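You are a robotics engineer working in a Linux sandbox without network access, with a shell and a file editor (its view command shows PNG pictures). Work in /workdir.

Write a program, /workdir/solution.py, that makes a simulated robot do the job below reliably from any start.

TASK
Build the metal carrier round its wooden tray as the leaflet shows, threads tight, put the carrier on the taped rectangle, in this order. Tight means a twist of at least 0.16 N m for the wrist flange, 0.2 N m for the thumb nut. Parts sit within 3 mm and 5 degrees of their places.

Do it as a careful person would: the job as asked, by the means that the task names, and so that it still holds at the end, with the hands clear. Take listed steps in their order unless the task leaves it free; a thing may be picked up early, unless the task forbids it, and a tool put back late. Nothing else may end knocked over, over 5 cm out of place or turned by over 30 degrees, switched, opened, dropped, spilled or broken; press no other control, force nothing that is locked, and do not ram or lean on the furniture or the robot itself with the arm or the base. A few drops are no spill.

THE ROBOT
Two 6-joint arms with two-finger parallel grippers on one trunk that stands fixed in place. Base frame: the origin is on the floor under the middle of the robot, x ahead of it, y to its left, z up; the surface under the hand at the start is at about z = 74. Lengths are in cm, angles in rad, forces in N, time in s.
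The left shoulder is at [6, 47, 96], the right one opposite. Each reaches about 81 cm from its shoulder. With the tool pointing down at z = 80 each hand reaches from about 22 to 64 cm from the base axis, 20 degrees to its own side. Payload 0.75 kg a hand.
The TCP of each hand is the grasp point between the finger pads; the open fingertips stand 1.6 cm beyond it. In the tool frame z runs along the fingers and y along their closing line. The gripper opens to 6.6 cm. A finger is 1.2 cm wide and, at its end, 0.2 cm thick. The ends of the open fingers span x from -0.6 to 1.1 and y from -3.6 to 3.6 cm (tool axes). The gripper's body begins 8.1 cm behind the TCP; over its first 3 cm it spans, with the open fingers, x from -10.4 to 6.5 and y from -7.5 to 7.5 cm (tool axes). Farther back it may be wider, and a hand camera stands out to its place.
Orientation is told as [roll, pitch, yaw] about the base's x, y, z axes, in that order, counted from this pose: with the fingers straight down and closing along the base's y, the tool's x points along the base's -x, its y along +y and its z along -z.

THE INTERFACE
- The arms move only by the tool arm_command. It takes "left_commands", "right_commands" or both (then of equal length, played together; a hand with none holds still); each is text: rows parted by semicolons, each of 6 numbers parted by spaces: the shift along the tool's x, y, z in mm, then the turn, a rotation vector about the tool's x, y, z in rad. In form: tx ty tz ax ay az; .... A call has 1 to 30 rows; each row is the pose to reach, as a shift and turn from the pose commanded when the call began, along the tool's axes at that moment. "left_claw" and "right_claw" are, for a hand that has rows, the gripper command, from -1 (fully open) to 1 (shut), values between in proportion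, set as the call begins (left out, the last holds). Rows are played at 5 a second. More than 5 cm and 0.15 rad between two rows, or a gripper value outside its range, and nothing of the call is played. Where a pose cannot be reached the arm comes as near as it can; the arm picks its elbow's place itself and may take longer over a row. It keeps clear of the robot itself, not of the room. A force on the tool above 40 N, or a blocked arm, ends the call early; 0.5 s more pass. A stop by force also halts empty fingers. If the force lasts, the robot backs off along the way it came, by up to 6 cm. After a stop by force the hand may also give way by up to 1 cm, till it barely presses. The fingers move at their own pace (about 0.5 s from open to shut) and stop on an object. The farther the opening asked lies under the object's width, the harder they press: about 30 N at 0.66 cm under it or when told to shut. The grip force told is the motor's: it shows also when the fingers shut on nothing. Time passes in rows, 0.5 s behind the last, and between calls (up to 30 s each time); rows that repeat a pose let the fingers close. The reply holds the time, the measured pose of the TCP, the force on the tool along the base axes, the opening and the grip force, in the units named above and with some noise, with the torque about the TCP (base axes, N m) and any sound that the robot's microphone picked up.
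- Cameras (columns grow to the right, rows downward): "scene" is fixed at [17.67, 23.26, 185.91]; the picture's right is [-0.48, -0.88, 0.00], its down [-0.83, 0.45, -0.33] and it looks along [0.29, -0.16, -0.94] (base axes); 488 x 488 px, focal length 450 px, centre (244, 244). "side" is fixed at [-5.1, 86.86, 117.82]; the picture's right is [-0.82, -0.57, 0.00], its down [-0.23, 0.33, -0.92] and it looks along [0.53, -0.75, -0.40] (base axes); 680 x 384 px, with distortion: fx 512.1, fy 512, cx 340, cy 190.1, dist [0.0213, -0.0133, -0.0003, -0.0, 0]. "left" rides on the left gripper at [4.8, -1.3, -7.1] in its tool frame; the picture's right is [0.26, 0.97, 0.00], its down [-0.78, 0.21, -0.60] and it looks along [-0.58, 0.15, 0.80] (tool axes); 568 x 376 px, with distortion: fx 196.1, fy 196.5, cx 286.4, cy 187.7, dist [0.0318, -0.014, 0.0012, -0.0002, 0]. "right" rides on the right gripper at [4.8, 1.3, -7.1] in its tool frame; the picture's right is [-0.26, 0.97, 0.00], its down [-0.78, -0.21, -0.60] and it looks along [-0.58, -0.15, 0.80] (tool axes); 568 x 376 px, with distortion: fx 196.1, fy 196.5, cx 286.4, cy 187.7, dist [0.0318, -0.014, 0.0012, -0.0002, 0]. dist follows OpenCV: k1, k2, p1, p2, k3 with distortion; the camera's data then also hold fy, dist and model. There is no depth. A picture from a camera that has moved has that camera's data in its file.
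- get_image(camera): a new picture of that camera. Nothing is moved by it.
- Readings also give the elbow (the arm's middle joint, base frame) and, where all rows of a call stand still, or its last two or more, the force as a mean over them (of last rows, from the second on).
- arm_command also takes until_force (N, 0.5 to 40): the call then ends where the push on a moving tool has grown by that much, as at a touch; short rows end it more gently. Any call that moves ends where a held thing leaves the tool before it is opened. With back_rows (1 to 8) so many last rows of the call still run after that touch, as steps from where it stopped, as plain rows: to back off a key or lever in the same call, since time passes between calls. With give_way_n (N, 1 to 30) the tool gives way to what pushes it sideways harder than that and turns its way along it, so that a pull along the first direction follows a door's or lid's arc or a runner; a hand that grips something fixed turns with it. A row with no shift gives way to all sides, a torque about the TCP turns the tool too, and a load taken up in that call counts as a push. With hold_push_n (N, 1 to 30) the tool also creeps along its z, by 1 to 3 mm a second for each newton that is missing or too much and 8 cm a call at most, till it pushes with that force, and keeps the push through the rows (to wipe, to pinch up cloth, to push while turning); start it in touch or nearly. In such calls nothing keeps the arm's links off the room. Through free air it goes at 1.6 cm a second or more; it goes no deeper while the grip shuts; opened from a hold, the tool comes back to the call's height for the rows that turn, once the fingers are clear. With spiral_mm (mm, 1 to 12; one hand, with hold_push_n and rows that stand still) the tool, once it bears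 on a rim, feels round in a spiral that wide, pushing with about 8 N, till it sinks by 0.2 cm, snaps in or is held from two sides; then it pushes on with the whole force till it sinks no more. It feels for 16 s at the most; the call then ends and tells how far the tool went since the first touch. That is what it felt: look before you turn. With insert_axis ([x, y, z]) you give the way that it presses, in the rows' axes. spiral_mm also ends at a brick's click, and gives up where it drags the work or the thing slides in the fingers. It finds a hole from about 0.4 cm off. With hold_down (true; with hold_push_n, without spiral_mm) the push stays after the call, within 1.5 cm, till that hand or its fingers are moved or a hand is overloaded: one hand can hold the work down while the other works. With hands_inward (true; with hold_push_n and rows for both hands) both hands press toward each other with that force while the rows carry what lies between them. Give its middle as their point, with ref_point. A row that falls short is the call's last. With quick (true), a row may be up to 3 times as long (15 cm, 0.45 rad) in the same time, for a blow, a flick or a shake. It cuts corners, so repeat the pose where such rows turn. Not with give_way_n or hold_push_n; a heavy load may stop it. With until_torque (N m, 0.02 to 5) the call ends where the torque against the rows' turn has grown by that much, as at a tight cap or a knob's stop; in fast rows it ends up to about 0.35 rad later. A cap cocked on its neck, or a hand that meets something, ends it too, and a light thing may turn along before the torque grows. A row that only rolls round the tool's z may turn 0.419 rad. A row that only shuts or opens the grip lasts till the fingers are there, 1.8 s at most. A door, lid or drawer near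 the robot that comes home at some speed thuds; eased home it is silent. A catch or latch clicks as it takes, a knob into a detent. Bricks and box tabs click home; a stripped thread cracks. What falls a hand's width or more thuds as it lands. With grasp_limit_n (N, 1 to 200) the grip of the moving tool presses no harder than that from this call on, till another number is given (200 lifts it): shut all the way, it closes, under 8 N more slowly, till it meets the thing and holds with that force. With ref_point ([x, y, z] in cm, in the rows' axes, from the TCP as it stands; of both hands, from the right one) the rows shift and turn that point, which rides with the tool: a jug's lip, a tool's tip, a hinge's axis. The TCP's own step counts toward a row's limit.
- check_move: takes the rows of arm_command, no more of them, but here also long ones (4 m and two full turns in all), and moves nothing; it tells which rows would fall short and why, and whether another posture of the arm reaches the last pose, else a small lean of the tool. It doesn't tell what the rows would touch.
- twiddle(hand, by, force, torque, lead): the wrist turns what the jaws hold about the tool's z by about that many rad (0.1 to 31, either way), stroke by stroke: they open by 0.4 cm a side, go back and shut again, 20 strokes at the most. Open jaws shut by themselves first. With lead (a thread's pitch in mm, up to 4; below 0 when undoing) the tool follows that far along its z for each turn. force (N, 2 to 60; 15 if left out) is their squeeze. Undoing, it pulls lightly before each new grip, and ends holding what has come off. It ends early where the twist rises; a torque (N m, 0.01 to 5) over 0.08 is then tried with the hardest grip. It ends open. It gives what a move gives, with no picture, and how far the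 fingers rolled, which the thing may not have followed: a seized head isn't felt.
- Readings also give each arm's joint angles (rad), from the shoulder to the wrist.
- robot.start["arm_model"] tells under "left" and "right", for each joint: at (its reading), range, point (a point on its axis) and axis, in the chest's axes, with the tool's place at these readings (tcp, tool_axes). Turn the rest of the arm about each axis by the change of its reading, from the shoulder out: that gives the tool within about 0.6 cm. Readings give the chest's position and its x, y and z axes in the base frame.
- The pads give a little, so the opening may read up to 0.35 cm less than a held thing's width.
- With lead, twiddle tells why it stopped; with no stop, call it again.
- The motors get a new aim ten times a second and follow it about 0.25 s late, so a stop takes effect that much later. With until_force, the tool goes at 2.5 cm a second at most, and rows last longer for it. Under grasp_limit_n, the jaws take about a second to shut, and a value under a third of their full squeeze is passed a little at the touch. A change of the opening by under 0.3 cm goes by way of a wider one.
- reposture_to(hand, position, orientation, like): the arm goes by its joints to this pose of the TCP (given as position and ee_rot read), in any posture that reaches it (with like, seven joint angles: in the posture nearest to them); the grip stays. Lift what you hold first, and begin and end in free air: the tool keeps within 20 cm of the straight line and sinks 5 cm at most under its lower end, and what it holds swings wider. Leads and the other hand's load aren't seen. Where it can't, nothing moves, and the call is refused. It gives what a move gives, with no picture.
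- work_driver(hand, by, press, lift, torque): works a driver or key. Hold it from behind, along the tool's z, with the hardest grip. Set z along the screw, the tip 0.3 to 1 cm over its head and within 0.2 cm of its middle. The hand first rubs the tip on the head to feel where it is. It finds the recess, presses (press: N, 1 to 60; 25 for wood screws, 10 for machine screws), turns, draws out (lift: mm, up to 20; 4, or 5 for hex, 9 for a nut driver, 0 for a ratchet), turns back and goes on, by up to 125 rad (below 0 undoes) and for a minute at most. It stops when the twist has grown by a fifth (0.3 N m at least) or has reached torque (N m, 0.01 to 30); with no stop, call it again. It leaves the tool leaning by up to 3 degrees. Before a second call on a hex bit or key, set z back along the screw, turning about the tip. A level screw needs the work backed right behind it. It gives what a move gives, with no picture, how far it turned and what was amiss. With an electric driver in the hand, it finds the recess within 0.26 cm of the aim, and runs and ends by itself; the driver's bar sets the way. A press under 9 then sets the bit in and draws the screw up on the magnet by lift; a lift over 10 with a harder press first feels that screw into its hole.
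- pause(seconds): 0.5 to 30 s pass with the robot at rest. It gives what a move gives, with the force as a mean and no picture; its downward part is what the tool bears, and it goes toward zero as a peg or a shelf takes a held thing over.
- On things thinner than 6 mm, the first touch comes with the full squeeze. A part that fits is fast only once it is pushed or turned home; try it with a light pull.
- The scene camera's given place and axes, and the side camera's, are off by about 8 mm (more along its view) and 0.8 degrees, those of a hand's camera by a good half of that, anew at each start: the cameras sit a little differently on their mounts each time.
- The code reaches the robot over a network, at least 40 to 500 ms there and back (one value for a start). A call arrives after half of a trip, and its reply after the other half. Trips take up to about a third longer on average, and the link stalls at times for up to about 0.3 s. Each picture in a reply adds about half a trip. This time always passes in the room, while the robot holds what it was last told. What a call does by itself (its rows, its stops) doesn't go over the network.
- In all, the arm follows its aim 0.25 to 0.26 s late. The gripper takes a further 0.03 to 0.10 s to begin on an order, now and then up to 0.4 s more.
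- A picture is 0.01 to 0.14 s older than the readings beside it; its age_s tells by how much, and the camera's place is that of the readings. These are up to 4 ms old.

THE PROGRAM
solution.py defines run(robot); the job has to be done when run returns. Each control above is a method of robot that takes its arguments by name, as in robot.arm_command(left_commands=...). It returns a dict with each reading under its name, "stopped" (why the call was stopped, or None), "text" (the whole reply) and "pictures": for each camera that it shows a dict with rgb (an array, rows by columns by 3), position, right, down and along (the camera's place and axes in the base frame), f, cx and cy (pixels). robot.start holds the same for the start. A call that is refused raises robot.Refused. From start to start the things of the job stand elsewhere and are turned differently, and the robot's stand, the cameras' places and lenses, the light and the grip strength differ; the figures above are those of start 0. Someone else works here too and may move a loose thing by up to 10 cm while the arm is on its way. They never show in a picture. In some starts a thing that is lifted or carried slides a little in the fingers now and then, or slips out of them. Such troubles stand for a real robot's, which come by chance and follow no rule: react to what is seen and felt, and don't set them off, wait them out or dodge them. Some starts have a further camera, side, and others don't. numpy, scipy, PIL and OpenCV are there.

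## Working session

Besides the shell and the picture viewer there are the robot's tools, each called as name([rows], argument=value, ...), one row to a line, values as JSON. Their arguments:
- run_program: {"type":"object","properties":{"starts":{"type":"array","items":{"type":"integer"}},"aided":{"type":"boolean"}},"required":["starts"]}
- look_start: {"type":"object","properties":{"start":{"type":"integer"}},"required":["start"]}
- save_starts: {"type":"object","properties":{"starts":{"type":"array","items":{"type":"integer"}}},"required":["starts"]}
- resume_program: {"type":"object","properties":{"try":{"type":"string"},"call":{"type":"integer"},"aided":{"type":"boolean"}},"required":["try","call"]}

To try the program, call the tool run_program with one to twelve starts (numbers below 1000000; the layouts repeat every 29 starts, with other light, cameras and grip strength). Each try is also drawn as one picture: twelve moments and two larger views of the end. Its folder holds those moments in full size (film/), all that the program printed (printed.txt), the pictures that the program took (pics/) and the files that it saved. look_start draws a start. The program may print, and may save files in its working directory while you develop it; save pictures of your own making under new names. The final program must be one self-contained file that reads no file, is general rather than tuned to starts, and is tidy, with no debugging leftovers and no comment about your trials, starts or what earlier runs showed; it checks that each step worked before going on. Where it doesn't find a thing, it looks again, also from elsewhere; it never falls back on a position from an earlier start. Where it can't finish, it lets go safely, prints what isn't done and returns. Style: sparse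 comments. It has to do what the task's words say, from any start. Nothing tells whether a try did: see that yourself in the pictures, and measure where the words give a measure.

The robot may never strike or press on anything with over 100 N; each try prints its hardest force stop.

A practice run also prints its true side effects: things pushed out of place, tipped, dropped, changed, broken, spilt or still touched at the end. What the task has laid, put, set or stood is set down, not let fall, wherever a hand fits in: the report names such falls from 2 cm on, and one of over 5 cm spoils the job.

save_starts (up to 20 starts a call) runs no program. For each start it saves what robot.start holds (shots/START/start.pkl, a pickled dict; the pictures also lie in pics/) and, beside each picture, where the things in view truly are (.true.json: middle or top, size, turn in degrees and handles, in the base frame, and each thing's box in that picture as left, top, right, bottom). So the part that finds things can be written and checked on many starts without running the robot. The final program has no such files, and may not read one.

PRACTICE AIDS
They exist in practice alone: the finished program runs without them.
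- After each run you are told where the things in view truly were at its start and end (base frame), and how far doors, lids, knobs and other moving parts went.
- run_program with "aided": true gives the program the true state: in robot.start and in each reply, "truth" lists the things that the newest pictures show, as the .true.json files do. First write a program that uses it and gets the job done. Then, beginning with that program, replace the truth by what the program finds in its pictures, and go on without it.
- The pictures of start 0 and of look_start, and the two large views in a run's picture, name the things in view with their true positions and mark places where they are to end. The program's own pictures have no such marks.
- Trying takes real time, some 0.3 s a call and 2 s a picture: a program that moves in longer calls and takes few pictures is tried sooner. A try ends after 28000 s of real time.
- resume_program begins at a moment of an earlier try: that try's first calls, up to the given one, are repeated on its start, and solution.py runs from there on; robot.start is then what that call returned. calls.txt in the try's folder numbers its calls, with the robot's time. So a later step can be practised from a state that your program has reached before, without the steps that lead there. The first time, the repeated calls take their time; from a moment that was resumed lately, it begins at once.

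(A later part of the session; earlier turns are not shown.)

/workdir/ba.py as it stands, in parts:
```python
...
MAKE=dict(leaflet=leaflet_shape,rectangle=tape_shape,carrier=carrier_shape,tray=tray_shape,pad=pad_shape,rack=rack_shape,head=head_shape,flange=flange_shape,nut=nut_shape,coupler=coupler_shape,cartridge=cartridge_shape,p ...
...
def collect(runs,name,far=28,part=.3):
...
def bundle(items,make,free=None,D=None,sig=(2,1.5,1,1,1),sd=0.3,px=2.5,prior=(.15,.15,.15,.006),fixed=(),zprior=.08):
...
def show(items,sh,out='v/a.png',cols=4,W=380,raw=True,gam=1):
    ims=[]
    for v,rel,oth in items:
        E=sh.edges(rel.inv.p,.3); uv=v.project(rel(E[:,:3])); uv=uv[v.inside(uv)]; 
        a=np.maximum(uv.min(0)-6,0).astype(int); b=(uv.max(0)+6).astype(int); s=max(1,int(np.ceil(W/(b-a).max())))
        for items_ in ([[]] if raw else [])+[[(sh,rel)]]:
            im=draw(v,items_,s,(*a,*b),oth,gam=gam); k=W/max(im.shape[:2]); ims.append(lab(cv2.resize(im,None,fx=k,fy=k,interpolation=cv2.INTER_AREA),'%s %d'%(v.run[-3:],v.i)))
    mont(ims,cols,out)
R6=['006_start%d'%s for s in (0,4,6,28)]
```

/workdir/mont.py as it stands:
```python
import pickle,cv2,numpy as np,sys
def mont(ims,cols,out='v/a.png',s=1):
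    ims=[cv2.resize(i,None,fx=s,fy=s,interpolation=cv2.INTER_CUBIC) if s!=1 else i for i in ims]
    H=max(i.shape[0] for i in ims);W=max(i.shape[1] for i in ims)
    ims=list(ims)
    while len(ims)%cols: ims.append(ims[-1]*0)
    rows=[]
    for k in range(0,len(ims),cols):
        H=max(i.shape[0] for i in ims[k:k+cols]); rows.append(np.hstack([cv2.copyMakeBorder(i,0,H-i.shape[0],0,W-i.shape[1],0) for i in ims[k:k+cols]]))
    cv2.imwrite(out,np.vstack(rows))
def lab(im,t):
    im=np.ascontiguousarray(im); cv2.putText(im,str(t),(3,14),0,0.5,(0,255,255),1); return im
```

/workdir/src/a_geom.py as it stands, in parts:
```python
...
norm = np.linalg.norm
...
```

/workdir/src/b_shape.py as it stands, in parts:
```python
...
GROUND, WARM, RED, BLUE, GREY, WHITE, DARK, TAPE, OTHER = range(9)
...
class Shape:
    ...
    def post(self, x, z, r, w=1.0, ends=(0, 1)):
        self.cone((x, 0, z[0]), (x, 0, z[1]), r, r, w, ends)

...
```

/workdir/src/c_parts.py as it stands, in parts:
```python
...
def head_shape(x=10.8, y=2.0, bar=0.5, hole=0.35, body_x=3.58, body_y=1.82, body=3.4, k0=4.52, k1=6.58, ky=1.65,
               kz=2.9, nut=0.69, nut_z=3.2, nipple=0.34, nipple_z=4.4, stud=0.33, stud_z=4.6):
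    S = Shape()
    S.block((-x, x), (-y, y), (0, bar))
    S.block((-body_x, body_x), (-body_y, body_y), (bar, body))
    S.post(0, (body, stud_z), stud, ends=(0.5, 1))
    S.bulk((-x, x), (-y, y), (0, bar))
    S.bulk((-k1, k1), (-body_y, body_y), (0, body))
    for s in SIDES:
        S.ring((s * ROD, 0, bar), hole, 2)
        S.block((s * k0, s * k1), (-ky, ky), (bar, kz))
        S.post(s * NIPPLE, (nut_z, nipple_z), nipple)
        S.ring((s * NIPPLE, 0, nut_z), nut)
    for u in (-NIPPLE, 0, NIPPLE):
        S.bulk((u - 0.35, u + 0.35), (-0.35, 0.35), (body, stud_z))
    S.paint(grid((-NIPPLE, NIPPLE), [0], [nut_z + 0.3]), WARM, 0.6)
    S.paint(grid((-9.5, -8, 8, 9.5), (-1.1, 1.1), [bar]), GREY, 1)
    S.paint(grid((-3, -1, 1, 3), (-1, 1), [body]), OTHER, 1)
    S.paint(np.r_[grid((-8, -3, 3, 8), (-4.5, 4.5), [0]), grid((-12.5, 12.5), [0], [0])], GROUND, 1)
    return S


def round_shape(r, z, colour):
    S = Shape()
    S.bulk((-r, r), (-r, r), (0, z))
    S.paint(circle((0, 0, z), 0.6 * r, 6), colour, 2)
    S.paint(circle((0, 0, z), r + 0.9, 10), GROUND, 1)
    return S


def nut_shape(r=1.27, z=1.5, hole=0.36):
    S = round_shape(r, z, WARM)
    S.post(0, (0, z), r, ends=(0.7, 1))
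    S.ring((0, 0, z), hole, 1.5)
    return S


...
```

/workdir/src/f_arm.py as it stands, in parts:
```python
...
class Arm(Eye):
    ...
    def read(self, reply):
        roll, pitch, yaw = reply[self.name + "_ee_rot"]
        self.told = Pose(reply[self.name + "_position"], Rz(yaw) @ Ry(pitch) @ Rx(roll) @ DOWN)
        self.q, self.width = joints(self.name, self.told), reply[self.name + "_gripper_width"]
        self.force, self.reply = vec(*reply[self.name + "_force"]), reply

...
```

View /workdir/v/a.png

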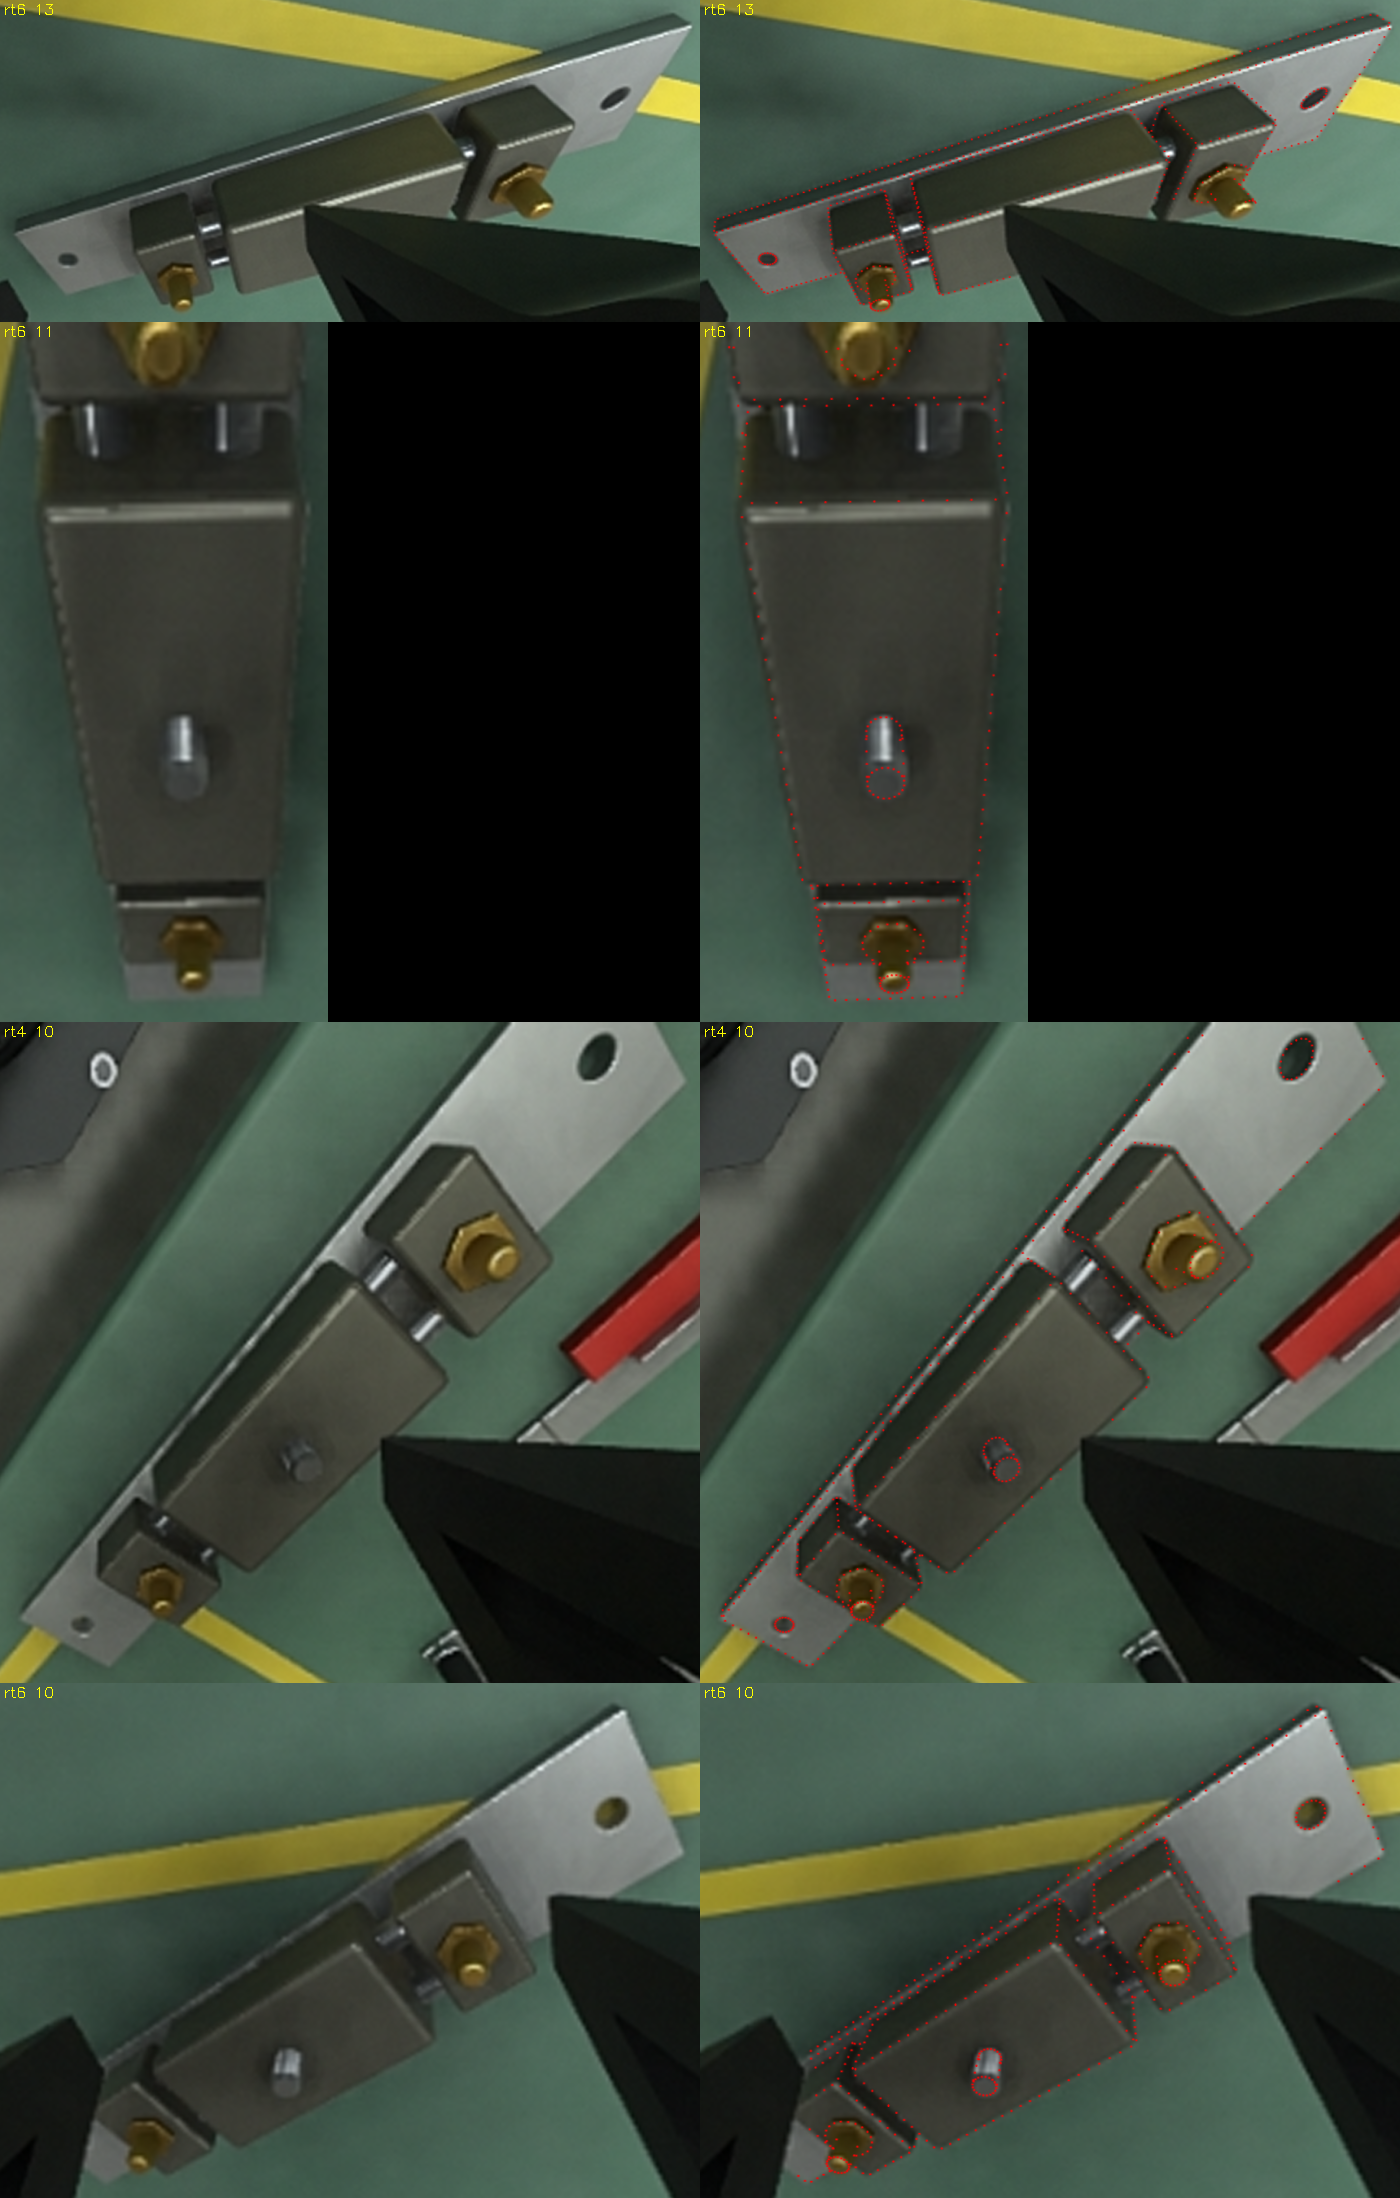

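```bash
cd /workdir; sed -i 's/stud=0.33, stud_z=4.6):/stud=0.33, stud_z=4.6, NIPPLE=5.55, ROD=9.7):/' src/c_parts.py; cat > t6.py <<'EOF'
from ba import *
n=sys.argv[1]
it=collect(R6,n,far=float(sys.argv[2])); print(n,len(it))
fixed=sys.argv[3].split(',') if len(sys.argv)>3 else ()
D=bundle(it,MAKE[n],fixed=fixed,zprior=.1)
it.sort(key=lambda i:norm(i[1].p))
k=6 if n in('nut','coupler','flange') else 3
show(it[:2*k:2],MAKE[n](**D),out=f'v/{n}.png',W=300 if k==6 else 560,cols=4 if k==6 else 2)
EOF
export OMP_NUM_THREADS=1; (python t6.py head 30 x,stud_z; python t6.py nut 22 z;  python t6.py coupler 22 z; python t6.py flange 24 z; python t6.py carrier 30) > v/o1.txt & (python t6.py tray 28 x,y; python t6.py pad 30; python t6.py rack 35;  python t6.py plate 35 z,y) > v/o2.txt; wait; cat v/o1.txt v/o2.txt
```

```text
head 19
y=1.959(5), bar=0.685(12), hole=0.338(8), body_x=3.517(7), body_y=1.813(5), body=3.245(15), k0=4.484(8), k1=6.554(9), ky=1.634(6), kz=2.846(15), nut=0.711(7), nut_z=3.151(18), nipple=0.337(7), nipple_z=4.278(21), stud=0.295(9), NIPPLE=5.501(9), ROD=9.718(13)
rms,share [0.454 0.916] 19
nut 13
r=1.248(6), hole=0.340(9)
rms,share [0.511 0.868] 13
coupler 14
r=0.751(10), sleeve=1.238(42), neck=0.667(15), collar=0.753(6), under=2.681(23), hole=0.234(12)
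rms,share [0.483 0.935] 14
flange 8
r=2.099(9), under=2.612(33), stem=1.120(25)
rms,share [0.359 0.898] 8
carrier 47
x=10.588(3), y=9.380(3), win_x=5.537(2), win_y=7.840(3), ear_x=13.602(6), ear_y=4.475(6), post=3.798(4), bar=0.564(2), rod=0.285(1), stop=1.345(7), tab=0.683(10), jaw=2.449(6), gap=0.222(5), flare=0.355(4), cheek=0.610(3)
rms,share [0.383 0.9  ] 47
tray 28
z=2.091(13), wall=0.314(2), floor=0.319(14), rib=0.878(14), rib_half=0.544(1), rib_x=6.851(6)
rms,share [0.39  0.881] 28
pad 16
x=7.228(10), y=8.507(6), z=0.958(16), floor=0.175(15), rib=0.533(3)
rms,share [0.513 0.888] 16
rack 21
x=4.509(21), y=7.053(15), z=2.595(25), board=0.616(22), slot=2.498(22), gap=0.246(18)
rms,share [0.524 0.897] 21
plate 29
x=0.209(4), shoulder=12.362(10), tab=4.004(8), a=3.477(31), az=11.589(18), bz=6.900(300), sill=2.169(36), c=1.453(45), cz=5.782(94), d=2.097(39), e=5.567(58), f=0.483(55), fz=6.741(77)
rms,share [0.379 0.847] 29
```

```bash
cd /workdir; python -c "
import cv2,numpy as np
a=[cv2.imread(f'v/{n}.png') for n in ('nut','coupler','flange')]
a=[i[:600] for i in a]
from mont import mont
mont(a,1)
"
```

```text
(no output)
```

View /workdir/v/a.png

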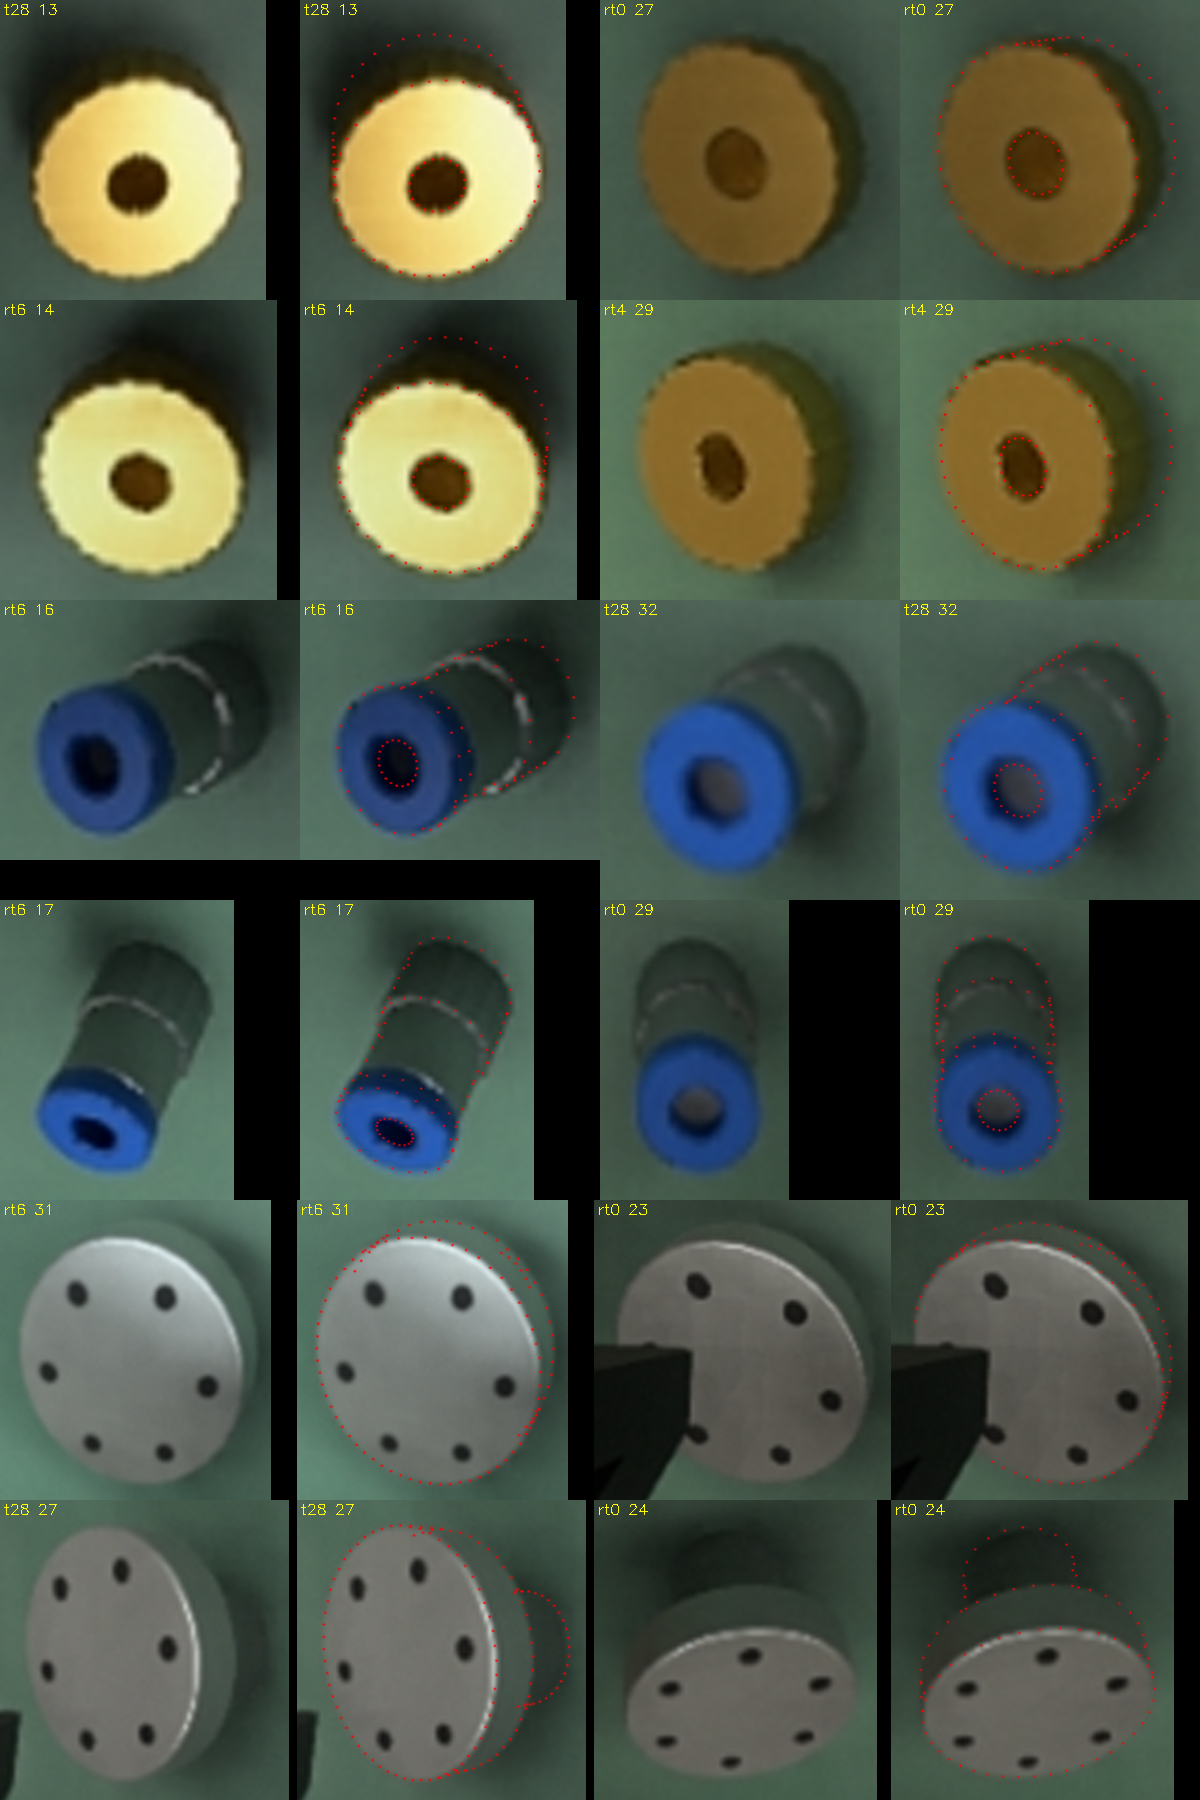

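```bash
cd /workdir; python - <<'EOF'
s=open('src/c_parts.py').read()
s=s.replace("""def nut_shape(r=1.27, z=1.5, hole=0.36):
    S = round_shape(r, z, WARM)
    S.post(0, (0, z), r, ends=(0.7, 1))""","""def nut_shape(r=1.27, z=1.5, hole=0.36, under=0.5):
    S = round_shape(r, z, WARM)
    S.post(0, (under, z), r, ends=(0.5, 1))""")
open('src/c_parts.py','w').write(s)
EOF
OMP_NUM_THREADS=1 python t6.py nut 22 z; python -c "
import cv2,numpy as np
a=[cv2.imread(f'v/{n}.png') for n in ('tray','pad')]
a=[i[:1000] for i in a]
from mont import mont
mont(a,1)
a=[cv2.imread(f'v/{n}.png') for n in ('rack','plate')]
a=[i[:1000] for i in a]
mont(a,1,'v/b.png')
"
```

```text
nut 13
r=1.255(6), hole=0.340(9), under=0.549(27)
rms,share [0.368 0.967] 13
```

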